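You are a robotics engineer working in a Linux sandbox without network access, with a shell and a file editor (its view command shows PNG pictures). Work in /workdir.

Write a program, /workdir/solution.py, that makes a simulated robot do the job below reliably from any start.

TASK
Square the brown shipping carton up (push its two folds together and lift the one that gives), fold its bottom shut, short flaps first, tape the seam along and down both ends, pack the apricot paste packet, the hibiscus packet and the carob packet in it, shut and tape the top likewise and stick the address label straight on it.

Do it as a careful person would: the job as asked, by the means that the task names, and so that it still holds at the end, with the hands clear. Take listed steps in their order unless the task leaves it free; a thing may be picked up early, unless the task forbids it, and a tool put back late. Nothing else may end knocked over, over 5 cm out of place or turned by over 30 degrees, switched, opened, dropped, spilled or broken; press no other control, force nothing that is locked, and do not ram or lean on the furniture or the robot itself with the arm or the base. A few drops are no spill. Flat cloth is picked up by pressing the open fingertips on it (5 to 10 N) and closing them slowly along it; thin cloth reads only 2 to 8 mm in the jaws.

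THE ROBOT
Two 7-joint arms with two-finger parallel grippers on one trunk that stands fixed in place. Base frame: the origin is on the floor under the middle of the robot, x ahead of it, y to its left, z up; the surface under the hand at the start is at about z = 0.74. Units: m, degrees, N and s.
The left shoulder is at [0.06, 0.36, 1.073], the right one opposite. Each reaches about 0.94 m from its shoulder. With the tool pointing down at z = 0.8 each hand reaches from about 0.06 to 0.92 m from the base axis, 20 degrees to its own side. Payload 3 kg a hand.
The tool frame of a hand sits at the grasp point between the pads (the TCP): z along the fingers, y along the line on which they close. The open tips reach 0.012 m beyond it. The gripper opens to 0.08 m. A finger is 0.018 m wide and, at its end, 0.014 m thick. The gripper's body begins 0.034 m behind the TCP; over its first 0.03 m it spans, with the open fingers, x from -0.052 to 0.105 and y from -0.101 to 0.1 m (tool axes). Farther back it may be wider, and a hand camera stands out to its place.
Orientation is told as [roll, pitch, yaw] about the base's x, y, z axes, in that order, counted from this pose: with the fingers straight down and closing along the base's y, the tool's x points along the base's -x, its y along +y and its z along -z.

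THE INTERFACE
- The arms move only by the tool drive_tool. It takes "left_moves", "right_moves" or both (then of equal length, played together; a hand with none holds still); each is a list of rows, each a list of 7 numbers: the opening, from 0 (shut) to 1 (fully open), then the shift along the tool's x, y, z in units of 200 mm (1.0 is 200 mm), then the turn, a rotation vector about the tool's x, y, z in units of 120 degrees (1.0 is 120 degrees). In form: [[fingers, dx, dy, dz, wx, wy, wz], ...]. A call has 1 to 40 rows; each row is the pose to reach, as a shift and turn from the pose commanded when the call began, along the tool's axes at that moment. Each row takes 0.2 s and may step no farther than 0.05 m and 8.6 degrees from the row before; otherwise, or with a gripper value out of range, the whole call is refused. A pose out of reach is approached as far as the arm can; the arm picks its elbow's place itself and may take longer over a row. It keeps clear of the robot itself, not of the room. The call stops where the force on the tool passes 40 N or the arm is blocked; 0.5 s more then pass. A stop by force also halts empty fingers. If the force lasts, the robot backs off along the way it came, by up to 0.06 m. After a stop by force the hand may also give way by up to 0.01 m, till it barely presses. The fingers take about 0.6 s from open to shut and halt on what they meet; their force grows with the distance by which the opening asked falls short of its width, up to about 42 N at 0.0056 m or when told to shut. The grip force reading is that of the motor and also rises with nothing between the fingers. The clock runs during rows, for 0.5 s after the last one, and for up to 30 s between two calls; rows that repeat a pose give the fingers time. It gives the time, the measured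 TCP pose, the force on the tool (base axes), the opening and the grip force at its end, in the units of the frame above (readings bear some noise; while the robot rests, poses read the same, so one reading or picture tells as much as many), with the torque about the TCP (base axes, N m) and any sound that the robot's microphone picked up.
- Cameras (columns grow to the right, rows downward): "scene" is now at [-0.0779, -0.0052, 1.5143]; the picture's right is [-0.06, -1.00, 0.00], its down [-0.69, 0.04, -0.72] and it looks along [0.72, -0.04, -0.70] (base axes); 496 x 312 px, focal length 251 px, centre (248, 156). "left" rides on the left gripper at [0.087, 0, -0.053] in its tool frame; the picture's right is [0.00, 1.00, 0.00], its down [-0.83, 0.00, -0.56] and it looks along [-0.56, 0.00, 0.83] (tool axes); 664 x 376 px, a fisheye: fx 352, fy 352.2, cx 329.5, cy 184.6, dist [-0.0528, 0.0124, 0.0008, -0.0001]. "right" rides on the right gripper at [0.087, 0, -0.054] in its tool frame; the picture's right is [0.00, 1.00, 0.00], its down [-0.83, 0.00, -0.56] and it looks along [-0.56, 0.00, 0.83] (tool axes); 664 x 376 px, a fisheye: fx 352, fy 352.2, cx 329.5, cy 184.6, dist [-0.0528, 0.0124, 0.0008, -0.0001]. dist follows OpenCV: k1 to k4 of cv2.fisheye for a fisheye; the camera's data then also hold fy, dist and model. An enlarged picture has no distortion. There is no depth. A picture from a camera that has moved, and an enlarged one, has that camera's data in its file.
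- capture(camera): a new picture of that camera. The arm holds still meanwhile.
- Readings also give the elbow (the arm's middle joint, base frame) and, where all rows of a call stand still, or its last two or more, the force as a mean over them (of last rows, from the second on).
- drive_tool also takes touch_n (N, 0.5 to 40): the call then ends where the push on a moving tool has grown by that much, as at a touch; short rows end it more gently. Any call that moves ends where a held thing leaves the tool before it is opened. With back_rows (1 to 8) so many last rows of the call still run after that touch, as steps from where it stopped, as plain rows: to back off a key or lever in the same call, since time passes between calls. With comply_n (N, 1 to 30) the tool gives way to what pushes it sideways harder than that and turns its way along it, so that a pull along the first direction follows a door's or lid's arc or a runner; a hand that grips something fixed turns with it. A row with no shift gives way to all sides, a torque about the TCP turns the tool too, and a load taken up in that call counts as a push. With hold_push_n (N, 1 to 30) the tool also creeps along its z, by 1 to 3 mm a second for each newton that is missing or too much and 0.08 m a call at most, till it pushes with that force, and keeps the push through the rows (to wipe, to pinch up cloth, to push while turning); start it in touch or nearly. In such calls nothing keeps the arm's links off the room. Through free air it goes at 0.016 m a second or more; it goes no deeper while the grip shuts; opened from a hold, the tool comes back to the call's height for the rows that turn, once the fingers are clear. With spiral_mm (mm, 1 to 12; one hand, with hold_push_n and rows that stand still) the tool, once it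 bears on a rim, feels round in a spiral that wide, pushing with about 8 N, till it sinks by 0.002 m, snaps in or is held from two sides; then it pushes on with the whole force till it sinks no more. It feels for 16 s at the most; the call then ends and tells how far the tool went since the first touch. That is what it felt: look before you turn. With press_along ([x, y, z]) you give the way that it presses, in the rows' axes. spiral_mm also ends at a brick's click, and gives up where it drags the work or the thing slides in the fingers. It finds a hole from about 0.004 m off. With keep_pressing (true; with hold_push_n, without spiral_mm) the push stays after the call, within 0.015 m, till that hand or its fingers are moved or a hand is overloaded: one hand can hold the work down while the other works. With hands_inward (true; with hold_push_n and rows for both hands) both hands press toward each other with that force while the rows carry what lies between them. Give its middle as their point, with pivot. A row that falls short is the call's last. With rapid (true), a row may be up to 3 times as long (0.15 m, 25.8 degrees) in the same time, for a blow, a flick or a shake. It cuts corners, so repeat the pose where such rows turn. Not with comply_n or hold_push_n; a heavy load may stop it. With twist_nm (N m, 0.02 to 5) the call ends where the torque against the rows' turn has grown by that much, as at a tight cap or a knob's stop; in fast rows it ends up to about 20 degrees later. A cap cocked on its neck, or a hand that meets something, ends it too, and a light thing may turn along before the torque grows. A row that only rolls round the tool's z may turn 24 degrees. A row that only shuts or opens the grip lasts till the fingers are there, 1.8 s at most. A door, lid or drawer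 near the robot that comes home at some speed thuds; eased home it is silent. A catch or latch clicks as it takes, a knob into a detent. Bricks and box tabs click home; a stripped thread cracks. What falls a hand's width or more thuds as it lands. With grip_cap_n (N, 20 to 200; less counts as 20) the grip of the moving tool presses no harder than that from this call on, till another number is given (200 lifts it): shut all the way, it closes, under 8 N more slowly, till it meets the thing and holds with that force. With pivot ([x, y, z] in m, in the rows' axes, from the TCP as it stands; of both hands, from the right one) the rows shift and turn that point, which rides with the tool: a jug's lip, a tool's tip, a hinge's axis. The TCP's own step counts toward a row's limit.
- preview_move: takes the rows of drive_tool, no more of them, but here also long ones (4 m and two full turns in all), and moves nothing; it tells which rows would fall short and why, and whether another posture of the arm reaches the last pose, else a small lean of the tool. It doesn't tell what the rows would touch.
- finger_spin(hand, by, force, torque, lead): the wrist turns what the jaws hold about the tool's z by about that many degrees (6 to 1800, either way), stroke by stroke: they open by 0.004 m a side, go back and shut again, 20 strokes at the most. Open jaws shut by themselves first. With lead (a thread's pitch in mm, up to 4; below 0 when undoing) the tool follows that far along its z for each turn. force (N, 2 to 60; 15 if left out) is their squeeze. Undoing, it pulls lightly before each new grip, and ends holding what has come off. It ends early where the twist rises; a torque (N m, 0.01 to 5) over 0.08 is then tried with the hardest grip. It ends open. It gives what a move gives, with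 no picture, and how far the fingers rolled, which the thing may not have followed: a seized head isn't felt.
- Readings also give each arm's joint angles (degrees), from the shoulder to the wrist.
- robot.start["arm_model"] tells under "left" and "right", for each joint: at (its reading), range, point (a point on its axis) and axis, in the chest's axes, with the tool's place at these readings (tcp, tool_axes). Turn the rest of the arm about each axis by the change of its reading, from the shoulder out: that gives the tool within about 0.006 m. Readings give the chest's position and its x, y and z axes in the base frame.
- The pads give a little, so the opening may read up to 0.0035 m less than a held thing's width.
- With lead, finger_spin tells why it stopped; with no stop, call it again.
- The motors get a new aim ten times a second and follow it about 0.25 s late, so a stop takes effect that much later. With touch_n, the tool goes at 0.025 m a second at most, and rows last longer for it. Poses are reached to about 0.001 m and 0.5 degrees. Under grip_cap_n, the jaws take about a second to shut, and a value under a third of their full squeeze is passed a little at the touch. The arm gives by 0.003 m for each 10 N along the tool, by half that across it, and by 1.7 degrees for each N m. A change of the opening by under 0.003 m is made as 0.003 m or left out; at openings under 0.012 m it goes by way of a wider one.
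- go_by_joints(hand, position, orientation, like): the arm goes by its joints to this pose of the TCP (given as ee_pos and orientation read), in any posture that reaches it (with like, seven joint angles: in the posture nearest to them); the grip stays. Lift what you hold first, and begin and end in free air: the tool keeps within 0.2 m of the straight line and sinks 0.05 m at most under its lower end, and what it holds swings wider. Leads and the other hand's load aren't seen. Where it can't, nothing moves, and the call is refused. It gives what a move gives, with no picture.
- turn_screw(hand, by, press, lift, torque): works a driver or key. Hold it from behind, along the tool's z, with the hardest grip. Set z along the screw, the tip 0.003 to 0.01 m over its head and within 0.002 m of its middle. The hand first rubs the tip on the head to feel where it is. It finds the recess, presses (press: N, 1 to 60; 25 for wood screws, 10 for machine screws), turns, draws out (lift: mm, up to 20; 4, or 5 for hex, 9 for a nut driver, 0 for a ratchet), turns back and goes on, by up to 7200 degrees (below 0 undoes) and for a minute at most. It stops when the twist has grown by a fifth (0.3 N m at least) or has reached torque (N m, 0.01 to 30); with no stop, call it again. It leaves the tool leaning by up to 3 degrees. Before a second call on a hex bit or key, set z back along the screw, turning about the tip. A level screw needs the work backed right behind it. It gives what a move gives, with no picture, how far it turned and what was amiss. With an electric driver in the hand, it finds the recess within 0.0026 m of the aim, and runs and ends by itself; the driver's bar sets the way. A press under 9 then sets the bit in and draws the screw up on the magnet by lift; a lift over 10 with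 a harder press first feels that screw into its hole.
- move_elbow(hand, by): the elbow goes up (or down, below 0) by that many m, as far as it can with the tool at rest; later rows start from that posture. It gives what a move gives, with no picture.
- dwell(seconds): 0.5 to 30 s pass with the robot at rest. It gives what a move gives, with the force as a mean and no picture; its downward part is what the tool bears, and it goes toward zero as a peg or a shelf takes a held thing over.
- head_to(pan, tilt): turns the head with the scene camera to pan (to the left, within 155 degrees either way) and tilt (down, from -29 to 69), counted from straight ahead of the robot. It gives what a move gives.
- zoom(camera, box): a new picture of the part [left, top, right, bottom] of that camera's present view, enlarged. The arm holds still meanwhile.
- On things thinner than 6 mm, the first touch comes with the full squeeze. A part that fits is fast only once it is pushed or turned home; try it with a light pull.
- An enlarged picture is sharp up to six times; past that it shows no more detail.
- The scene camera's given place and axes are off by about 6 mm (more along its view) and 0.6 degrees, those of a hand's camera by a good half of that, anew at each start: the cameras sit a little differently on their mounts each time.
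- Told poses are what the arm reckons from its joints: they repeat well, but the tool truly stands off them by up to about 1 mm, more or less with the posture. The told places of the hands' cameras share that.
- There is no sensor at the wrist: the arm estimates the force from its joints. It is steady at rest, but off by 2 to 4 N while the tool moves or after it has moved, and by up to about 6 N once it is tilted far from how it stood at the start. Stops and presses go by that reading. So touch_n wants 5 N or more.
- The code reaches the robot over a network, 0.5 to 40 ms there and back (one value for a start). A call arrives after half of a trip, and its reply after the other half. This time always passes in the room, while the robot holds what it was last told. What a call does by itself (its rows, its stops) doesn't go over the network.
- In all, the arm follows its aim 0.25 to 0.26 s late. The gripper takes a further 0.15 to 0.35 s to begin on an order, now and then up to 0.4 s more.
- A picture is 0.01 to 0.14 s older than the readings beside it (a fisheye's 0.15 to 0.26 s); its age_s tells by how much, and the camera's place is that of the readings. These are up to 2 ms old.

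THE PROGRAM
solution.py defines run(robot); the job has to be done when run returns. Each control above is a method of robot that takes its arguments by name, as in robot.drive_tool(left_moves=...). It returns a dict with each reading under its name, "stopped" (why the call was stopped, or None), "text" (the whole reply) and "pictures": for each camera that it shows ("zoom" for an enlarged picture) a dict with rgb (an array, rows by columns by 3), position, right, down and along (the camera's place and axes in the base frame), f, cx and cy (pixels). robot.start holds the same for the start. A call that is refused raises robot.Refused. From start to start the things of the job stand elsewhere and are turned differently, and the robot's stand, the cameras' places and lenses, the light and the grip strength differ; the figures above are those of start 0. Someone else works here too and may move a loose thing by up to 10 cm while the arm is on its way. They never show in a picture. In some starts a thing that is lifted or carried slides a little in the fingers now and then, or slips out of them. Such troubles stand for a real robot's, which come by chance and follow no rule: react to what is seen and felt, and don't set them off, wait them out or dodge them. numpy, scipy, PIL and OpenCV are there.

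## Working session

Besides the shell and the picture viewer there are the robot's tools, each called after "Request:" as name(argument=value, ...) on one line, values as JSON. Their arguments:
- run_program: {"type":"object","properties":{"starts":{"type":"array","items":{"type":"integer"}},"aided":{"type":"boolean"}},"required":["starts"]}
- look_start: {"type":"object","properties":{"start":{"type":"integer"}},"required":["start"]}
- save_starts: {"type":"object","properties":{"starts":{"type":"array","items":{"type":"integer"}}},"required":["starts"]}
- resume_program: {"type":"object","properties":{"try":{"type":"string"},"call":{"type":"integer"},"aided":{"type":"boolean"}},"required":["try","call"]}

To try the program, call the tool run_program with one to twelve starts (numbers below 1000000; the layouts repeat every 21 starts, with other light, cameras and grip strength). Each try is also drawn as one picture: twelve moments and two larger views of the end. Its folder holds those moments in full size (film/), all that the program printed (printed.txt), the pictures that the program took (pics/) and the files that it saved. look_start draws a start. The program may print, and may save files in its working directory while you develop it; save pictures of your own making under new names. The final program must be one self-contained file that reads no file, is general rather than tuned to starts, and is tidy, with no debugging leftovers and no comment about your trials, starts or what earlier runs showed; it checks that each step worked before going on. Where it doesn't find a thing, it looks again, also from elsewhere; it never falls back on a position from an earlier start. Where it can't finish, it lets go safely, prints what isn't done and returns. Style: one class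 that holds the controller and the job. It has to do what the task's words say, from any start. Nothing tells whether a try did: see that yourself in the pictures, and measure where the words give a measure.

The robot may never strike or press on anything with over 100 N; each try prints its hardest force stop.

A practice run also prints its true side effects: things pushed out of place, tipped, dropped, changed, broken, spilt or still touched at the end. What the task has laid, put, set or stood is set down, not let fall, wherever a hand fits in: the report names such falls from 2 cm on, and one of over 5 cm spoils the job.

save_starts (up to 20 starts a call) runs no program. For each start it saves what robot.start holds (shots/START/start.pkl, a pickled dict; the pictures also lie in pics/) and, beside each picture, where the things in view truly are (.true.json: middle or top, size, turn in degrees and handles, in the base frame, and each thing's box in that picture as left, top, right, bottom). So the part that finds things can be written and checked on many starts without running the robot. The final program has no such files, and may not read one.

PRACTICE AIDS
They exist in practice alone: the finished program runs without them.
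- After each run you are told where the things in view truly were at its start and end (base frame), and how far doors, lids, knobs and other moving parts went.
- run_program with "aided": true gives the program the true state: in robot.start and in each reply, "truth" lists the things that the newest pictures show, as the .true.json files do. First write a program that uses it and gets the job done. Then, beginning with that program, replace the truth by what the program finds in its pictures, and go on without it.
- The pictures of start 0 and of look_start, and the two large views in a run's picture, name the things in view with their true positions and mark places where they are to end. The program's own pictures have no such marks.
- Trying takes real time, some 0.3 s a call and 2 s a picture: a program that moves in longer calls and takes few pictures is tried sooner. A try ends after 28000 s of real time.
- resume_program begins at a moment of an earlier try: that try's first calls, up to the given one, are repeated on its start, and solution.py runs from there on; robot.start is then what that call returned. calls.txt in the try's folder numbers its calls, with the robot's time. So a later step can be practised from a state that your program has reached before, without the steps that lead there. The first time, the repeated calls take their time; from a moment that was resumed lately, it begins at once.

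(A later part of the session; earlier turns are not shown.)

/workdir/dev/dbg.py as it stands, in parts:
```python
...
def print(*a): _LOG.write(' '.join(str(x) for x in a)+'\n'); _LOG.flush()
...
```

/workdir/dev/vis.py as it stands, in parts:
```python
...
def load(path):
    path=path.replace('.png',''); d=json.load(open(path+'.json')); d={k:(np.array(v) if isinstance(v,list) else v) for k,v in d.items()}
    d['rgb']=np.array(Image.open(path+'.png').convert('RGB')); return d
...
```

```bash
cd /workdir && ls && cat src/a_geo.py src/b_move.py
```

```text
dev
pics
runs
shots
solution.py
src
start0
tmp
import math

import cv2
import numpy as np
from scipy.optimize import least_squares
from scipy.spatial.transform import Rotation

Z = np.array([0.0, 0.0, 1.0])
TOOL_DOWN = np.diag([-1.0, 1.0, -1.0])
HANDS = ("left", "right")
SHOULDER = {"left": np.array([0.06, 0.36, 1.073]), "right": np.array([0.06, -0.36, 1.073])}
JOINT_LOW = np.array([-164.0, -99, -164, 30, -164, -33, -209])
JOINT_HIGH = np.array([164.0, 99, 164, 174, 164, 179, 119])


def vec(*values):
    return np.array(values, float)


def sin(deg):
    return math.sin(math.radians(deg))


def cos(deg):
    return math.cos(math.radians(deg))


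def unit(v):
    return np.asarray(v, float) / np.linalg.norm(v)


def heading(deg):
    return vec(cos(deg), sin(deg), 0)


def yaw_of(v):
    return math.degrees(math.atan2(v[1], v[0]))


def wrap(deg, period=360):
    return (deg + period / 2) % period - period / 2


def left_of(v):
    return np.cross(Z, v)


def flat(v):
    return vec(v[0], v[1], 0)


def turn(axis, deg):
    return Rotation.from_rotvec(unit(axis) * math.radians(deg)).as_matrix()


def axes(z, x):
    """Tool axes with the fingers along z and the camera towards x."""
    z = unit(z)
    x = unit(x - z * (x @ z))
    return np.column_stack([x, np.cross(z, x), z])


def leaning(d, deg, camera=1):
    """Fingers down and leaning towards d, side by side across d; camera on the side of d or opposite."""
    return axes(d * sin(deg) - Z * cos(deg), camera * (d * cos(deg) + Z * sin(deg)))


def placing(point, R, tool_point):
    """The pose with axes R that brings a point of the tool to a point of the room."""
    return np.asarray(point, float) - R @ np.asarray(tool_point, float), R


def postures(hand, p, R):
    """All joint solutions of a tool pose, sampled along the last joint: angles, elbow tilts, elbows, wrists."""
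    mirror = vec(1, 1 if hand == "left" else -1, 1)
    p, R, shoulder = p * mirror, mirror[:, None] * R * mirror, SHOULDER["left"]
    q7 = np.radians(np.tile(np.arange(JOINT_LOW[6] + 2, JOINT_HIGH[6], 2.0), 2))
    branch = np.repeat([1.0, -1.0], len(q7) // 2)
    x6, z6 = np.outer(np.cos(q7), R[:, 0]) + np.outer(np.sin(q7), R[:, 1]), R[:, 2]
    d = p - 0.207 * z6 + 0.088 * x6 - shoulder
    upper, lower = math.hypot(0.316, 0.0825), math.hypot(0.384, 0.0825)
    crank = math.atan2(0.0825, 0.316)
    with np.errstate(invalid="ignore", divide="ignore"):
        q4 = np.arccos(((d * d).sum(1) - upper ** 2 - lower ** 2) / (2 * upper * lower))
        q4 += crank + math.atan2(0.0825, 0.384)
        dx, dz = upper * np.sin(crank - q4) - 0.0825, upper * np.cos(crank - q4) + 0.384
        along, side = d @ z6, (d * x6).sum(1)
        q6 = branch * np.arccos(dz / np.hypot(along, side)) - np.arctan2(side, along)
        c6, s6, c4, s4 = (f(a)[:, None] for a in (q6, q4) for f in (np.cos, np.sin))
        z4, x5 = c6 * z6 - s6 * x6, c6 * x6 + s6 * z6
        x4 = (d - dz[:, None] * z4) / dx[:, None]
        y4 = np.cross(z4, x4)
        q5 = np.arctan2(-(x5 * y4).sum(1), (x5 * x4).sum(1))
        z3, x3 = c4 * z4 - s4 * x4, c4 * x4 + s4 * z4
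        sign = np.where(y4[:, 1] * z3[:, 0] - y4[:, 0] * z3[:, 1] < 0, -1.0, 1.0)
        q2, q1 = sign * np.arccos(z3[:, 2]), np.arctan2(-sign * z3[:, 1], sign * z3[:, 0])
        y2 = np.column_stack([np.sin(q1), np.cos(q1), 0 * q1])
        q3 = np.arctan2(-(x3 * y2).sum(1), (x3 * np.cross(y2, z3)).sum(1))
        q = np.degrees(np.column_stack([q1, q2, q3, q4, q5, q6, q7]))
        q[:, 5] = wrap(q[:, 5] - 73) + 73
        ok = ((q > JOINT_LOW) & (q < JOINT_HIGH)).all(1)
        elbow = shoulder + 0.316 * z3 + 0.0825 * x3
        level = np.cross(Z, d)
        tilt = np.degrees(np.arccos(np.clip((y4 * level).sum(1) / np.linalg.norm(level, axis=1), -1, 1)))
    return q[ok], tilt[ok], elbow[ok] * mirror, (d + shoulder)[ok] * mirror


def strains(q, tilt):
    """How awkward postures are: elbow swung out, joints near their ends, arm stretched, wrist straight."""
    room = np.minimum(q - JOINT_LOW, JOINT_HIGH - q)
    return ((tilt / 45) ** 2 + (np.clip(1 - room / vec(20, 20, 20, 25, 20, 20, 25), 0, 1) ** 2).sum(1) * 2
            + np.clip(1 - q[:, 5] / 25, 0, 2) ** 2 + (q[:, 0] / 150) ** 2 + (q[:, 2] / 90) ** 2)


def best_posture(hand, p, R, near=None):
    """The easiest posture for a pose (close to the given one, if any): strain, angles, elbow, wrist."""
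    q, tilt, elbow, wrist = postures(hand, p, R)
    if not len(q):
        return math.inf, None, None, None
    cost = strains(q, tilt)
    if near is not None:
        cost = cost + (np.clip(abs(q - near)[:, 4:].max(1) - 45, 0, None) / 30) ** 2
    k = cost.argmin()
    return cost[k], q[k], elbow[k], wrist[k]


TABLE = 0.74
HALF_LONG, HALF_WIDE, WALL, FLAP, BOARD = 0.105, 0.07, 0.101, 0.07, 0.0035
ROLLER = vec(0.141, -0.053, 0)


class Failed(Exception):
    """A step that did not work and cannot be made good."""


class Job:
    def __init__(self, robot):
        self.robot = robot
        self.state = robot.start
        self.aim = {hand: self.pose(hand) for hand in HANDS}
        self.jaws = {hand: min(1.0, self.state[hand + "_opening"] / 0.08) for hand in HANDS}

    # ---------------------------------------------------------------- the arms

    def pose(self, hand):
        R = Rotation.from_euler("xyz", self.state[hand + "_orientation"], degrees=True).as_matrix()
        return vec(*self.state[hand + "_ee_pos"]), R @ TOOL_DOWN

    def force(self, hand):
        return vec(*self.state[hand + "_wrist_force"])

    def wait(self, seconds):
        self.state = self.robot.dwell(seconds=seconds)

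    def rows(self, hand, path):
        p0, R0 = self.aim[hand]
        return [[float(jaws), *(R0.T @ (p - p0) / 0.2).tolist(),
                 *(Rotation.from_matrix(R0.T @ R).as_rotvec() / math.radians(120)).tolist()] for p, R, jaws in path]

    def follow(self, ways, step=0.04, swing=7.5, rest=0, **options):
        """Drives the hands through equally long lists of (position, axes[, opening]); tells if they got there."""
        paths = {hand: [] for hand in ways}
        last = {hand: (*self.aim[hand], self.jaws[hand]) for hand in ways}
        for goals in zip(*ways.values()):
            legs, count = {}, 1
            for hand, goal in zip(ways, goals):
                p0, R0, jaws = last[hand]
                p, R, jaws = last[hand] = (*goal, jaws)[:3]
                w = Rotation.from_matrix(R0.T @ R).as_rotvec()
                legs[hand] = p0, R0, p - p0, w, jaws
                count = max(count, math.ceil(np.linalg.norm(p - p0) / step),
                            math.ceil(math.degrees(np.linalg.norm(w)) / swing))
            for hand, (p0, R0, shift, w, jaws) in legs.items():
                paths[hand] += [(p0 + shift * k / count, R0 @ Rotation.from_rotvec(w * k / count).as_matrix(), jaws)
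                                for k in range(1, count + 1)]
        for hand in paths:
            paths[hand] += [last[hand]] * rest
        for first in range(0, len(next(iter(paths.values()))), 40):
            parts = {hand: path[first:first + 40] for hand, path in paths.items()}
            self.state = self.robot.drive_tool(
                **{hand + "_moves": self.rows(hand, part) for hand, part in parts.items()}, **options)
            short = bool(self.state["stopped"]) or "out of reach" in self.state["text"]
            for hand, part in parts.items():
                self.jaws[hand] = part[-1][2]
                self.aim[hand] = self.pose(hand) if short or "hold_push_n" in options else part[-1][:2]
            if short:
                return False
        return True

    def move(self, goals, **options):
        return self.follow({hand: [goal] for hand, goal in goals.items()}, **options)

    def shift(self, shifts, **options):
        return self.move({hand: (self.aim[hand][0] + by, self.aim[hand][1]) for hand, by in shifts.items()}, **options)

    def grip(self, hands, opening, rest=3):
        self.move({hand: (*self.aim[hand], opening) for hand in hands}, rest=rest)

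    def swing_to(self, hand, p, R, near=None):
        """Takes a hand through free air to a pose, in the easiest posture for it."""
        like = best_posture(hand, p, R, near)[1]
        if like is None:
            raise Failed(f"the {hand} hand cannot reach {np.round(p, 2)}")
        angles = Rotation.from_matrix(R @ TOOL_DOWN).as_euler("xyz", degrees=True)
        self.state = self.robot.go_by_joints(hand=hand, position=p.tolist(), orientation=angles.tolist(),
                                             like=like.tolist())
        self.aim[hand] = self.pose(hand)

    def approach(self, goals, height=1.05):
        """Brings the hands over their goals, turned as needed there, and down to them."""
        self.shift({hand: Z * max(0, height - self.aim[hand][0][2]) for hand in goals})
        for hand, (p, R, *_) in goals.items():
            self.swing_to(hand, flat(p) + Z * max(height, p[2]), R, best_posture(hand, p, R)[1])
        return self.move(goals)

    def park(self, *hands):
        """Lifts the hands and takes them to their own sides, out of the head camera's view."""
        self.shift({hand: Z * max(0, 1.08 - self.aim[hand][0][2]) for hand in hands})
        for hand in hands:
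            self.swing_to(hand, SHOULDER[hand] + vec(0.42, 0, 0.05), TOOL_DOWN)
```

```bash
cd /workdir && cat src/c_steps.py dev/dbg.py dev/f1.py dev/mk.sh dev/out.sh; ls runs/021_start0; cat runs/021_start0/log.txt | tail -60
```

```text
    # ---------------------------------------------------------------- the carton

    def square(self, a, u, run=0.08):
        """a: the middle of the fold on the table at the left; u: from there towards the other fold."""
        slanted = leaning(-u, 8)

        def base(angle):
            return a + u * min(run, 2 * HALF_WIDE * (1 - cos(angle)))

        def stop(angle, push):
            lean = np.interp(angle, (40, 68), (0, 23))
            p, R = placing(base(angle) + push * u + (0.001 + 0.018 * sin(lean)) * Z, leaning(u, lean, -1), (-0.009, 0, 0.012))
            corner = p + R @ vec(-0.052, 0, -0.04) - base(angle)
            return p - u * max(0, corner @ u - corner[2] * cos(angle) / max(sin(angle), 0.01) + BOARD - push), R

        def fold(angle, push, press=0.0):
            corner = base(angle) + 2 * HALF_LONG * u + 2 * HALF_WIDE * (cos(angle) * u + sin(angle) * Z)
            return placing(corner - push * u + (0.004 + 0.004 * max(0, cos(angle)) - press) * Z, slanted, (0.009, 0, 0.012))

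        self.approach({"left": (stop(0, -0.01)[0] + 0.04 * Z, stop(0, 0)[1], 0.7),
                       "right": (fold(0, -0.01)[0] + 0.04 * Z, slanted, 0.7)}, 0.95)
        self.move({"left": stop(0, -0.008), "right": fold(0, -0.008)}, step=0.012)
        self.move({"left": stop(0, 0.017), "right": fold(0, 0.017)}, step=0.004)
        arc = ((4, .017), (7, .016), (11, .012), (15, .008), (20, .005), (30, .003), (40, .002), (50, .002),
               (60, .002), (68, .002), (75, .002))
        self.follow({"left": [stop(*s) for s in arc], "right": [fold(*s, 0.002 * (s[0] > 55)) for s in arc]}, step=0.007)
        self.log("at 75")
        arc = ((80, 0.005), (85, 0.008), (90, 0.008))
        self.follow({"left": [stop(s[0], 0.002) for s in arc], "right": [fold(s[0], 0.002, s[1]) for s in arc]}, step=0.005)
        self.log("pressed")
        self.shift({"left": 0.05 * Z - 0.03 * u})
        self.shift({"left": 0.17 * Z - 0.1 * u})
        self.log("free")
        self.follow({"right": [fold(angle, 0.002, 0.008 - (angle - 90) / 9000) for angle in range(95, 136, 5)]}, step=0.008)
        self.log("over")
        self.wait(5)
        self.log("held")
        self.follow({"right": [fold(angle, 0, -0.001) for angle in range(130, 79, -10)]}, step=0.012)
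        self.shift({"right": 0.03 * Z + 0.02 * u})

    def tumble(self, start, end, k, half, outline, cone=55, lean=50):
        """Clamps the carton along k (towards the left hand) at start, turns its near side up and sets it down at end."""
        ahead = -left_of(k)

        def clamp(centre, angle, gap):
            d = -Z * cos(cone - angle) + ahead * sin(cone - angle)
            return {hand: (*placing(centre - n * (half + gap), axes(n * sin(lean) + d * cos(lean), d * sin(lean) - n * cos(lean)),
                                    (-0.009, 0, 0.012)), 0.6) for hand, n in (("left", -k), ("right", k))}

        self.approach(clamp(start, 0, 0.015))
        self.move(clamp(start, 0, -0.005), step=0.004)
        self.log("clamped")
        ways = []
        for angle in (0, 0, *range(6, 91, 6)):
            depth = max(x * sin(angle) - z * cos(angle) for x, z in outline)
            ways.append(clamp(flat(start + (end - start) * angle / 90) + Z * (TABLE + depth + 0.015), angle, -0.005))
        self.follow({hand: [way[hand] for way in ways] for hand in HANDS}, step=0.02)
        self.log("turned")
        self.move(clamp(flat(end) + Z * (TABLE + depth + 0.0005), 90, -0.005), step=0.004)
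        self.log("down")
        self.move(clamp(flat(end) + Z * (TABLE + depth + 0.0005), 90, 0.02), step=0.005)

    def short_flaps(self, centre, k, rim):
        hinge = rim - BOARD

        def push(along, up):
            goals = {}
            for hand, n in (("left", -k), ("right", k)):
                R = axes(n * sin(20) - Z * cos(20), left_of(k))
                finger = (0, 0.047 * np.sign(R[:, 1] @ n), 0.012)
                goals[hand] = (*placing(flat(centre) + n * (along - HALF_LONG) + Z * (hinge + up), R, finger), 1)
            return goals

        self.approach(push(-0.025, 0.045), 1.08)
        ways = [push(*s) for s in ((-0.008, 0.045), (0.02, 0.04), (0.033, 0.025), (0.038, 0.005), (0.038, -0.01), (0.033, -0.023))]
        self.follow({hand: [way[hand] for way in ways] for hand in HANDS}, step=0.006)
        self.log("short")
        self.wait(6)
        self.log("held")
        self.move(push(0.035, 0.04), step=0.012)
        self.move(push(-0.02, 0.1))

    def slide(self, hand, centre, u, to_centre, to_u, top, side):
        """Takes the carton by a standing long flap and slides it to another place and heading."""
        def pinch(c, d):
            return flat(c) + side * left_of(d) * (HALF_WIDE + BOARD / 2) + Z * (top - 0.012), axes(-Z, -d)

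        p, R = pinch(centre, u)
        self.approach({hand: (p + 0.04 * Z, R, 0.6)})
        self.move({hand: (p, R)}, step=0.015)
        self.grip([hand], 0, 5)
        self.log("pinched")
        angle = wrap(yaw_of(to_u) - yaw_of(u))
        self.follow({hand: [pinch(centre + (to_centre - centre) * f, turn(Z, angle * f) @ u) for f in np.linspace(0, 1, 9)[1:]]},
                    step=0.015, swing=5)
        self.grip([hand], 0.5)
        self.shift({hand: 0.06 * Z})

    def long_flaps(self, centre, u, rim):
        def push(angle, r=0.048):
            goals = {}
            for hand, n in (("left", -left_of(u)), ("right", left_of(u))):
                point = (flat(centre) + n * (r * sin(angle) - BOARD * cos(angle) - HALF_WIDE)
                         + Z * (rim + r * cos(angle) + BOARD * sin(angle)))
                goals[hand] = (*placing(point, leaning(n, 38, -1), (0.009 if angle > 52 else -0.009, 0, 0.012)), 0.7)
            return goals

        self.approach(push(-20), 1.08)
        ways = [push(angle) for angle in range(0, 91, 15)]
        self.follow({hand: [way[hand] for way in ways] for hand in HANDS}, step=0.007)
        self.log("long")
        self.wait(6)
        self.log("held")
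        self.follow({hand: [way[hand] for way in ways[:1:-1]] for hand in HANDS}, step=0.012)

# ---- development helpers
from PIL import Image
_LOG=open('log.txt','w')
def print(*a): _LOG.write(' '.join(str(x) for x in a)+'\n'); _LOG.flush()
def truth(out): return {t['name'].replace('brown shipping carton','C').strip():t for t in out.get('truth',[])}
def project(pic,P):
    d=np.asarray(P,float)-pic['position']; x,y,z=d@pic['right'],d@pic['down'],d@pic['along']
    if pic.get('model')=='fisheye':
        r=np.hypot(x,y)+1e-12; t=np.arctan2(r,z); k=pic['dist']; td=t*(1+k[0]*t**2+k[1]*t**4+k[2]*t**6+k[3]*t**8)
        return np.stack([pic['cx']+pic['f']*td*x/r,pic['cy']+pic['fy']*td*y/r],-1)
    return np.stack([pic['cx']+pic['f']*x/z,pic['cy']+pic['f']*y/z],-1)
class Spy:
    def __init__(s,r): s.r=r; s.start=r.start; s.Refused=r.Refused; s.n=0
    def __getattr__(s,name):
        def f(**kw):
            s.n+=1; out=getattr(s.r,name)(**kw)
            note=[l[:130] for l in out['text'].split('\n') if name in('drive_tool','go_by_joints') and not l.startswith(('left_','right_','time','chest','head','truth','left joints','right joints','stops so far'))]
            if note: print('   NOTE',s.n,name,note)
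            return out
        return f
class Dev(Job):
    def __init__(s,robot): super().__init__(Spy(robot)); s.pics=[]
    def log(s,tag='',hands='lr',full=False):
        o=s.state; f=lambda a,k=1,n=0:'['+' '.join('%.*f'%(n,x*k) for x in a)+']'; T=truth(o)
        a=' '.join('%s=%.0f'%(''.join(w[0] for w in n.split()[1:]),t['now']) for n,t in sorted(T.items()) if 'now' in t and abs(t['now'])>1.5 and 'back wall' not in n)
        if 'C' in T: a+=' C%s y%.0f t%s'%(f(T['C']['centre'],1000),T['C']['yaw'],T['C']['tilt'])
        print('#%d'%s.robot.n,tag,'t=%.0f'%o['time'],*['| %s %s F%s'%(h[0].upper(),f(o[h+'_ee_pos'],1000),f(o[h+'_wrist_force']))+(' op%.1f T%s q%s e%s'%(1000*o[h+'_opening'],f(o[h+'_torque'],1,2),f(o[h+'_joint angles']),f(o[h+'_elbow'],100)) if full else '') for h in HANDS if h[0] in hands],'|',a)
    def snap(s,P,w=150,c='scene',flip=False):
        o=s.robot.capture(camera=c); s.state=o if 'left_ee_pos' in o else {**s.state,**o}; pic=o['pictures'][c]; u,v=project(pic,P); H,W=pic['rgb'].shape[:2]; h=w*H/W
        u=min(max(u,w/2),W-w/2); v=min(max(v,h/2),H-h/2)
        im=s.robot.zoom(camera=c,box=[int(b) for b in (u-w/2,v-h/2,u+w/2,v+h/2)])['pictures']['zoom']['rgb']
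        s.pics.append(im[::-1,::-1].copy() if flip else im); s.sheet(); return truth(o)
    def sheet(s,cols=4,W=330):
        ims=[Image.fromarray(p).resize((W,W*p.shape[0]//p.shape[1]),Image.LANCZOS) for p in s.pics]; H=max(i.size[1] for i in ims); cols=min(cols,len(ims))
        m=Image.new('RGB',(W*cols,H*((len(ims)+cols-1)//cols)))
        for k,i in enumerate(ims): m.paste(i,((k%cols)*W,(k//cols)*H))
        m.save('s.png')
def run(robot):
    j=Dev(robot); T=truth(robot.start); c=flat(T['C']['centre'])+TABLE*Z; u=heading(T['C']['yaw']); v=left_of(u)
    j.park('right'); R=leaning(u,0,-1); p=c+0.07*u+0.024*Z
    j.approach({'left':(p+0.01*Z,R,1)},0.95); j.move({'left':(p-0.008*Z,R)},step=0.003); j.log('press','l')
    j.shift({'left':0.02*u},step=0.004); j.log('drag','l'); j.shift({'left':-0.02*u},step=0.004); j.log('drag','l'); j.shift({'left':0.05*Z}); j.park('left')
    T=truth(robot.capture(camera='scene')); c=flat(T['C']['centre'])+TABLE*Z
    j.square(c-HALF_LONG*u,u); T=j.snap(c+0.07*Z); j.log('squared')
    if T['C back wall']['now']>110: return
    c=flat(T['C']['centre'])+TABLE*Z; u=heading(T['C']['yaw']); end=vec(0.69,-0.03,0)
    j.tumble(c+0.09*Z,end,-u,HALF_LONG+BOARD,[(x,z) for x in (-0.1205,0.1205) for z in (-0.09,0.057)])
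    T=j.snap(end+0.86*Z); j.log('stood')
    c=flat(T['C']['centre']); u=heading(T['C']['yaw']); c=c-left_of(u)*(HALF_WIDE+BOARD/2)*np.sign(left_of(u)@(c-end)); print(c,T['C'])
    rim=TABLE+FLAP+WALL
    j.short_flaps(c,-u,rim); T=j.snap(c+rim*Z); j.log('short done')
    t=heading(25); to=vec(0.68,-0.03,0)
    j.shift({'right':vec(-0.05,-0.15,0.05)})
    j.slide('left',c,-u,to,t,rim+FLAP,1); T=j.snap(c+rim*Z); j.log('slid')
    j.long_flaps(to,t,rim); T=j.snap(c+rim*Z); j.log('long done')
#!/bin/bash
cd /workdir; cat src/a_geo.py src/b_move.py src/c_steps.py dev/dbg.py dev/$1.py > solution.py; python3 -c "import ast;ast.parse(open('solution.py').read())"
#!/bin/bash
cd /workdir; R=$(ls -dt runs/* | head -1); cut -c1-${1:-220} $R/log.txt | head -${2:-60}; rm -f tmp/a.png; cp $R/s.png tmp/a.png 2>/dev/null
calls.txt
film
film.png
log.txt
pics
printed.txt
s.png
solution.py
#6 press t=9 | L [696 -32 764] F[-3 0 13] | lw=2 C[689 37 742] y-85 t0
#7 drag t=11 | L [698 -51 764] F[0 5 10] | lw=2 C[692 19 742] y-85 t0
#8 drag t=13 | L [696 -36 764] F[-0 -5 8] | lw=2 C[688 34 742] y-85 t0
#18 at 75 t=35 | L [685 74 755] F[1 6 -1] | R [708 -196 890] F[-2 -4 1] | lw=76 C[696 -45 744] y-85 t1
#19 pressed t=38 | L [684 94 756] F[0 4 0] | R [706 -159 894] F[-2 -5 10] | lw=89 C[696 -42 742] y-85 t0
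#21 free t=41 | L [673 222 976] F[2 1 -1] | R [706 -158 894] F[-1 -2 11] | lw=90 C[696 -42 742] y-85 t0
#22 over t=45 | L [673 222 976] F[2 1 -1] | R [697 -60 856] F[-1 -4 8] | lw=135 C[696 -43 742] y-85 t0
#23 held t=50 | L [673 222 976] F[2 1 -1] | R [697 -60 856] F[-0 -4 8] | lw=135 C[696 -43 742] y-85 t0
#27 squared t=55 | L [673 223 975] F[2 1 -0] | R [708 -204 924] F[-0 0 -2] | lw=90 rw=90 C[696 -46 742] y-85 t0
#32 clamped t=72 | L [685 78 830] F[2 9 1] | R [706 -168 830] F[0 -9 -1] | lw=90 rw=90 C[697 -45 742] y-85 t0
#33 turned t=76 | L [681 94 876] F[1 9 -2] | R [701 -152 877] F[-0 -6 -1] | lw=90 rw=90 C[603 -37 876] y-85 t90
#34 down t=77 | L [681 94 862] F[1 10 -2] | R [701 -152 863] F[-1 -7 1] | lw=90 rw=90 C[603 -37 862] y-85 t90
#37 stood t=78 | L [678 114 862] F[2 0 -2] | R [702 -173 862] F[-1 1 -2] | lw=90 rw=90 C[602 -37 861] y-85 t90
[ 0.67347697 -0.03074658  0.        ] {'name': 'brown shipping carton', 'centre': [0.602, -0.037, 0.861], 'size': [0.21, 0.101, 0.004], 'yaw': -85.0, 'tilt': 90, 'foot_top_z': [0.811, 0.912]}
#42 short t=92 | L [664 88 882] F[0 -1 4] | R [684 -149 882] F[1 1 4] | lbf=129 lw=90 rbf=131 rw=90 C[603 -35 861] y-85 t90
#43 held t=99 | L [664 88 882] F[0 -1 4] | R [684 -149 882] F[1 1 4] | lbf=130 lw=90 rbf=132 rw=90 C[603 -35 861] y-85 t90
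#47 short done t=102 | L [659 142 1002] F[2 -1 -1] | R [688 -203 1002] F[0 0 -1] | lbf=77 lw=90 rbf=78 rw=90 C[602 -35 861] y-85 t90
#53 pinched t=112 | L [601 -37 969] F[-0 -0 0] | R [638 -353 1054] F[-1 -0 -1] | lbf=76 lw=90 rbf=78 rw=90 C[601 -36 861] y-85 t90
#58 slid t=118 | L [649 36 1029] F[-0 -1 -2] | R [638 -353 1054] F[-0 -1 -0] | lbf=76 lw=89 rbf=78 rw=89 C[650 36 861] y-155 t90
   NOTE 63 drive_tool ['stopped in row 10 (left hand): the force on the tool passed its limit at 46 N (the readings are from after the stop); the commande']
#63 long t=130 | L [652 36 962] F[-2 5 2] | R [718 -105 963] F[2 -6 -0] | bbf=12 btf=2 fbf=13 lbf=77 lw=90 rbf=78 rw=90 C[655 31 861] y-156 t90
#64 held t=136 | L [652 36 962] F[-2 5 2] | R [718 -105 963] F[2 -6 0] | bbf=12 btf=2 fbf=13 lbf=77 lw=90 rbf=78 rw=90 C[655 31 861] y-156 t90
   NOTE 65 drive_tool ['stopped in row 3 (left hand): the force on the tool passed its limit at 46 N (the readings are from after the stop); the commanded']
#67 long done t=138 | L [655 34 961] F[-3 7 5] | R [720 -108 963] F[4 -5 2] | bbf=12 btf=2 fbf=12 lbf=77 lw=90 rbf=78 rw=90 C[658 28 861] y-157 t90
```

View /workdir/runs/021_start0/s.png

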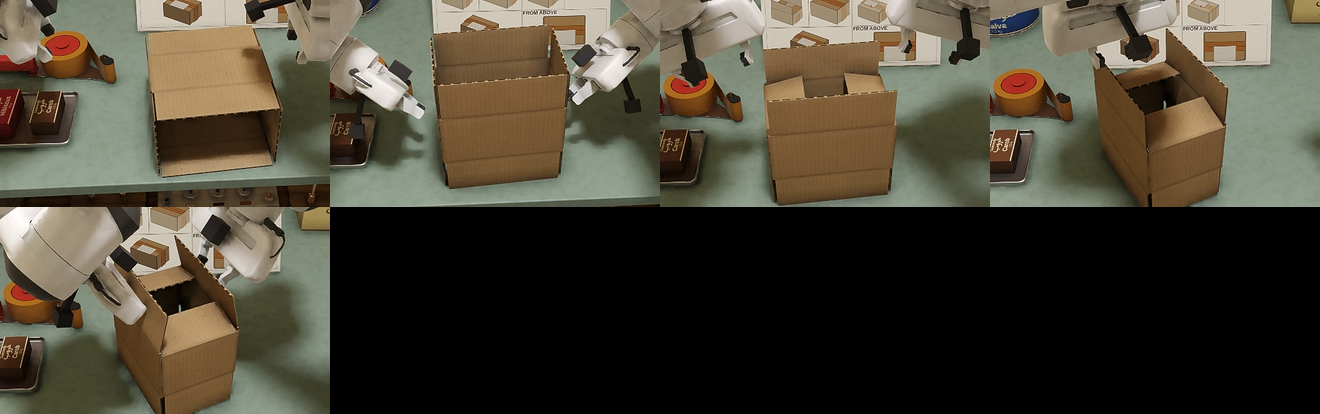

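View /workdir/start0/pics/000_scene.png

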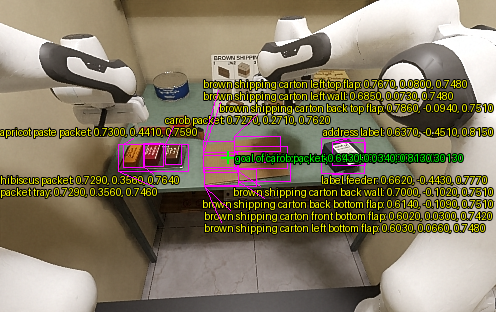

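```bash
cd /workdir && cat dev/e8.py; grep -n "def gunpose" -A12 dev/base.py; sed -n 36,68p runs/021_start0/calls.txt | cut -c1-100
```

```text
def run(robot):
    b=B(robot); o=robot.capture(camera='scene'); c,u,v=frame(o); t=-u; top=0.1475
    b.go(left=(V(0.8,0.3,0.92),ori(0,-10,0)),right=(V(0.72,-0.3,1.0),lean(dirv(90),40,1)))
    T=truth(robot.capture(camera='left'))['red tape gun']
    g=V(*T['centre']); g[2]=0.769; a=dirv(T['yaw']); bb=np.cross(Z,a)
    R=tool(-Z*cd(10)+bb*sd(10),-a); P=g+GRIP[0]*a-0.016*bb+0.006*Z
    b.go(left=(P-0.07*R[:,2],R,1)); b.go(left=(P,),step=0.015)
    b.go(left=(P,R,0),hold=5); b.go(left=(P+0.05*Z-0.01*bb,),step=0.01); b.go(left=(V(0.7,0.3,1.1),)); b.show('up','l',True)
    S=c+(top+0.0125)*Z-0.07*t
    b.joints('left',*gunpose(S+0.08*Z,t,10),like=[37,16,0,115,-125,56,-28]); b.last=robot.dwell(seconds=1); b.show('over','l',True)
    o=robot.capture(camera='scene'); print(truth(o).get('red tape gun'))
    b.go(left=gunpose(S+0.015*Z,t,10)); b.cap('right'); b.cap('left')
    b.go(left=gunpose(S-0.01*Z,t,10),step=0.002,touch_n=6); b.show('touch','l',True); print(gunpose(S,t,10)[0])
    zoom_at(b,'right',S+0.02*Z+0.04*t,200)
    for k in range(4):
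        b.go(left=(b.cmd['left'][0]+0.03*t,),step=0.005); b.show('draw','l',True); tshow(b.last)
        if k%2: zoom_at(b,'right',S+0.02*Z+0.04*t,200); zoom_at(b,'scene',S+0.04*Z+0.06*t,110)
    print(robot.capture(camera='scene')['text'][-1500:])
98:def gunpose(P,t,lean,cam=-1):
99-    a=-Z*cd(lean)-t*sd(lean); b=-t*cd(lean)+Z*sd(lean); G=np.column_stack([a,b,np.cross(a,b)])
100-    return P+G@(GRIP-ROLLER), tool(-G[:,2],cam*a)
101-def frame(out):
102-    T=truth(out); c=V(*T['C']['centre']); c[2]=0.74; u=dirv(T['C']['yaw']); return c,u,np.cross(Z,u)
103-def view(P,target,up=1):
104-    """tool pose that puts the hand camera at P looking at target; up=1: camera above the fingers"""
105-    al=np.array(target,float)-P; al/=np.linalg.norm(al); dn=-Z*up-al*(al@(-Z*up)); dn/=np.linalg.norm(dn)
106-    R=tool(0.83*al-0.56*(-dn) if False else 0.83*al-0.56*dn,-0.56*al-0.83*dn); return at(P,R,(0.087,0,-0.053)),R
36 78.5 s drive_tool
37 78.6 s capture
38 78.6 s zoom
39 80.4 s drive_tool
40 83.2 s go_by_joints
41 85.8 s go_by_joints
42 87.1 s drive_tool
43 92.1 s drive_tool
44 98.6 s dwell
45 100.3 s drive_tool
46 101.5 s drive_tool
47 101.5 s capture
48 101.6 s zoom
49 103.2 s drive_tool
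50 104.2 s drive_tool
51 107.4 s go_by_joints
52 108.3 s drive_tool
53 109.6 s drive_tool
54 111.9 s drive_tool
55 115.7 s drive_tool
56 117.4 s drive_tool
57 118.4 s drive_tool
58 118.4 s capture
59 118.4 s zoom
60 119.7 s drive_tool
61 123.2 s go_by_joints
62 126.1 s go_by_joints
63 127.4 s drive_tool
64 129.8 s drive_tool
65 136.3 s dwell
66 137.5 s drive_tool
67 137.5 s capture
68 137.5 s zoom
```

```bash
cd /workdir && cat dev/t6.py; ls dev; cat shots/0/pics/*scene*.true.json | python3 -c "
import json,sys
for t in json.load(sys.stdin) if True else []:
    print(t)
" 2>&1 | cut -c1-260 | head -30
```

```text
exec(open('/workdir/src/a_geo.py').read())
import time
def ori(r,p,y): return Rotation.from_euler('xyz',[r,p,y],degrees=True).as_matrix()@TOOL_DOWN
for h,p,o,q in (('left',(.686,-.048,1.179),(90,80,-83),[47,18,-7,102,-113,52,-42]),('right',(.711,-.229,.801),(0,8,-85),[15,42,-5,100,18,39,82]),('left',(.5783,.3648,1.0151),(0,0,0),[0,-1,0,129,0,52,0])):
    t=time.time(); Q,tilt,e,w=postures(h,vec(*p),ori(*o)); k=abs(Q-q).sum(1).argmin(); print(len(Q),Q[k].round(),q,tilt[k].round(),e[k].round(2),time.time()-t)
    c,qq,e,w=best_posture(h,vec(*p),ori(*o)); print('   best',round(c,2),qq.round())

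ROLLER=vec(0.141,-0.053,0); GRIP=vec(-0.05,-0.016,0.007)
def gunpose(P,t,lean,gl):
    a=-Z*cos(lean)-t*sin(lean); b=-t*cos(lean)+Z*sin(lean); G=np.column_stack([a,b,np.cross(a,b)])
    return P+G@(GRIP-ROLLER), axes(-G[:,2]*cos(gl)+a*sin(gl),-a)
for gl in (-12,0,20,35):
  for c in ((0.67,-0.08),(0.70,-0.08),(0.70,-0.15),(0.70,0.0)):
    s=''
    for yaw in range(-10,111,10):
        worst=0
        for top in (0.108,0.175):
          t=heading(yaw); C=vec(*c,0.74); q=None
          for x,z,l in ((-0.121,-0.05,0),(-0.121,0,0),(-0.05,0.0125,0),(0,0.0125,10),(0.05,0.0125,20),(0.1,0.0125,35),(0.121,0,45),(0.121,-0.05,45)):
            k,q,_,_=best_posture('left',*gunpose(C+x*t+(top+z)*Z,t,l,gl),q); worst=max(worst,k)
        if worst<9: s+=' %d:%.1f'%(yaw,worst)
    print(gl,c,s)
base.py
dbg.py
e1.py
e2.py
e3.py
e4.py
e5.py
e6.py
e7.py
e8.py
e9.py
f1.py
kin.py
last.sh
lay.py
mk.sh
mont.py
out.sh
t1.py
t2.py
t3.py
t4.py
t5.py
t6.py
vis.py
time_s
things
```

```bash
cd /workdir && python3 dev/t6.py; python3 -c "
import json,glob
for f in glob.glob('shots/0/pics/*scene*.true.json'):
    for t in json.load(open(f))['things']: print(t)
" 2>&1 | cut -c1-240 | head -30
```

```text
96 [  41.   18.    1.  102. -114.   55.  -43.] [47, 18, -7, 102, -113, 52, -42] 0.0 [0.19 0.25 1.35] 0.001287221908569336
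   best 0.07 [  41.   18.    1.  102. -114.   55.  -43.]
31 [ 13.  41.  -3. 100.  16.  39.  83.] [15, 42, -5, 100, 18, 39, 82] 2.0 [ 0.32 -0.3   1.26] 0.00040602684020996094
   best 0.0 [ 10.  41.  -0. 100.  13.  39.  85.]
49 [-23.  -1.  22. 129.   1.  52.  -1.] [0, -1, 0, 129, 0, 52, 0] 1.0 [0.14 0.36 1.39] 0.00039315223693847656
   best 0.08 [-23.  -1.  22. 129.   1.  52.  -1.]
-12 (0.67, -0.08)  20:0.1 30:1.4 40:5.1 70:3.2 80:0.6 90:0.1 100:0.2
-12 (0.7, -0.08)  30:1.0 40:3.9 70:3.4 80:0.7 90:0.1 100:1.0
-12 (0.7, -0.15)  30:1.5 40:5.2 60:7.6 70:1.6 80:0.2
-12 (0.7, 0.0)  20:0.2 30:0.4 40:2.5 80:2.2 90:0.2 100:0.1 110:0.2
0 (0.67, -0.08)  20:1.0 30:1.2 90:0.3 100:0.2
0 (0.7, -0.08)  30:0.8 90:0.3 100:0.6
0 (0.7, -0.15)  30:1.5 80:1.1
0 (0.7, 0.0)  20:3.2 30:0.3 90:1.5 100:0.2 110:0.2
20 (0.67, -0.08)  40:2.5 50:5.5 60:5.4 70:7.6 100:1.0
20 (0.7, -0.08)  50:5.9 60:5.1 70:7.0 100:1.0
20 (0.7, -0.15)  40:7.4 50:5.5 60:5.1 70:7.5
20 (0.7, 0.0)  40:2.0 50:6.4 60:5.2 70:6.3 110:0.4
35 (0.67, -0.08)  40:5.0 50:3.8 60:3.7 70:3.7 80:3.5 90:3.8 100:2.3
35 (0.7, -0.08)  50:4.0 60:3.5 70:3.6 80:3.3 90:3.6
35 (0.7, -0.15)  40:5.2 50:3.6 60:3.5 70:3.3 80:3.0
35 (0.7, 0.0)  50:4.5 60:3.7 70:3.9 80:3.5 90:3.9 100:3.8 110:1.6
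{'name': 'brown shipping carton', 'centre': [0.688, 0.038, 0.742], 'size': [0.21, 0.101, 0.004], 'yaw': -85.0, 'tilt': 0, 'foot_top_z': [0.74, 0.743]}
{'name': 'apricot paste packet', 'centre': [0.73, 0.441, 0.759], 'size': [0.112, 0.052, 0.03], 'yaw': -1.0, 'tilt': 0, 'foot_top_z': [0.744, 0.774], 'box': [123, 144, 144, 167]}
{'name': 'brown shipping carton inside', 'top': [0.643, 0.034, 0.813], 'size': [0.198, 0.128], 'yaw': -85.0}
{'name': 'hibiscus packet', 'centre': [0.729, 0.356, 0.764], 'size': [0.1, 0.052, 0.04], 'yaw': -1.0, 'tilt': 0, 'foot_top_z': [0.744, 0.784], 'box': [143, 143, 163, 166]}
{'name': 'carob packet', 'centre': [0.727, 0.271, 0.762], 'size': [0.09, 0.05, 0.036], 'yaw': -1.0, 'tilt': 0, 'foot_top_z': [0.744, 0.78], 'box': [165, 144, 181, 164]}
{'name': 'address label', 'centre': [0.637, -0.451, 0.815], 'size': [0.076, 0.114, 0.0], 'yaw': -73.0, 'tilt': 0, 'foot_top_z': [0.814, 0.816], 'box': [332, 142, 365, 165]}
{'name': 'brown shipping carton back wall', 'centre': [0.7, -0.102, 0.751], 'moves': 'turns', 'axis': [-1.0, -0.09, 0.0], 'pivot': [0.709, -0.206, 0.749], 'now': 178.0, 'shut_open': [90.0, 0.0], 'box': [234, 146, 287, 168]}
{'name': 'brown shipping carton back bottom flap', 'centre': [0.614, -0.109, 0.751], 'handles': [[0.59, -0.145, 0.751]], 'moves': 'turns', 'axis': [0.09, -1.0, 0.0], 'pivot': [0.65, -0.106, 0.751], 'now': 0.0, 'shut_open': [90.0, 0.0], 'box
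{'name': 'brown shipping carton back top flap', 'centre': [0.786, -0.094, 0.751], 'handles': [[0.813, -0.092, 0.751]], 'moves': 'turns', 'axis': [-0.09, 1.0, 0.0], 'pivot': [0.75, -0.097, 0.751], 'now': 0.0, 'shut_open': [90.0, 0.0], 'box':
{'name': 'packet tray', 'centre': [0.729, 0.356, 0.746], 'size': [0.27, 0.15, 0.012], 'yaw': -91.0, 'tilt': 0, 'foot_top_z': [0.74, 0.752], 'box': [118, 144, 188, 171]}
{'name': 'brown shipping carton front bottom flap', 'centre': [0.602, 0.03, 0.742], 'handles': [[0.572, 0.062, 0.742]], 'moves': 'turns', 'axis': [-0.09, 1.0, 0.0], 'pivot': [0.637, 0.033, 0.742], 'now': 0.0, 'shut_open': [90.0, 0.0], 'box'
{'name': 'brown shipping carton left wall', 'centre': [0.685, 0.073, 0.748], 'moves': 'turns', 'axis': [-1.0, -0.09, 0.0], 'pivot': [0.691, 0.003, 0.749], 'now': 2.0, 'shut_open': [90.0, 0.0], 'box': [203, 152, 237, 172]}
{'name': 'brown shipping carton front top flap', 'centre': [0.774, 0.045, 0.742], 'handles': [[0.801, 0.048, 0.742]], 'moves': 'turns', 'axis': [0.09, -1.0, 0.0], 'pivot': [0.738, 0.042, 0.742], 'now': 0.0, 'shut_open': [90.0, 0.0]}
{'name': 'brown shipping carton left bottom flap', 'centre': [0.603, 0.066, 0.748], 'handles': [[0.577, 0.041, 0.749]], 'moves': 'turns', 'axis': [0.09, -1.0, 0.03], 'pivot': [0.638, 0.069, 0.748], 'now': 0.0, 'shut_open': [90.0, 0.0], 'box
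{'name': 'label feeder', 'centre': [0.662, -0.443, 0.777], 'size': [0.12, 0.118, 0.075], 'yaw': -73.0, 'tilt': 0, 'foot_top_z': [0.74, 0.815], 'box': [321, 138, 364, 173]}
{'name': 'brown shipping carton left top flap', 'centre': [0.767, 0.08, 0.748], 'handles': [[0.794, 0.082, 0.748]], 'moves': 'turns', 'axis': [-0.09, 1.0, -0.03], 'pivot': [0.731, 0.077, 0.748], 'now': 0.0, 'shut_open': [90.0, 0.0], 'box': 
```

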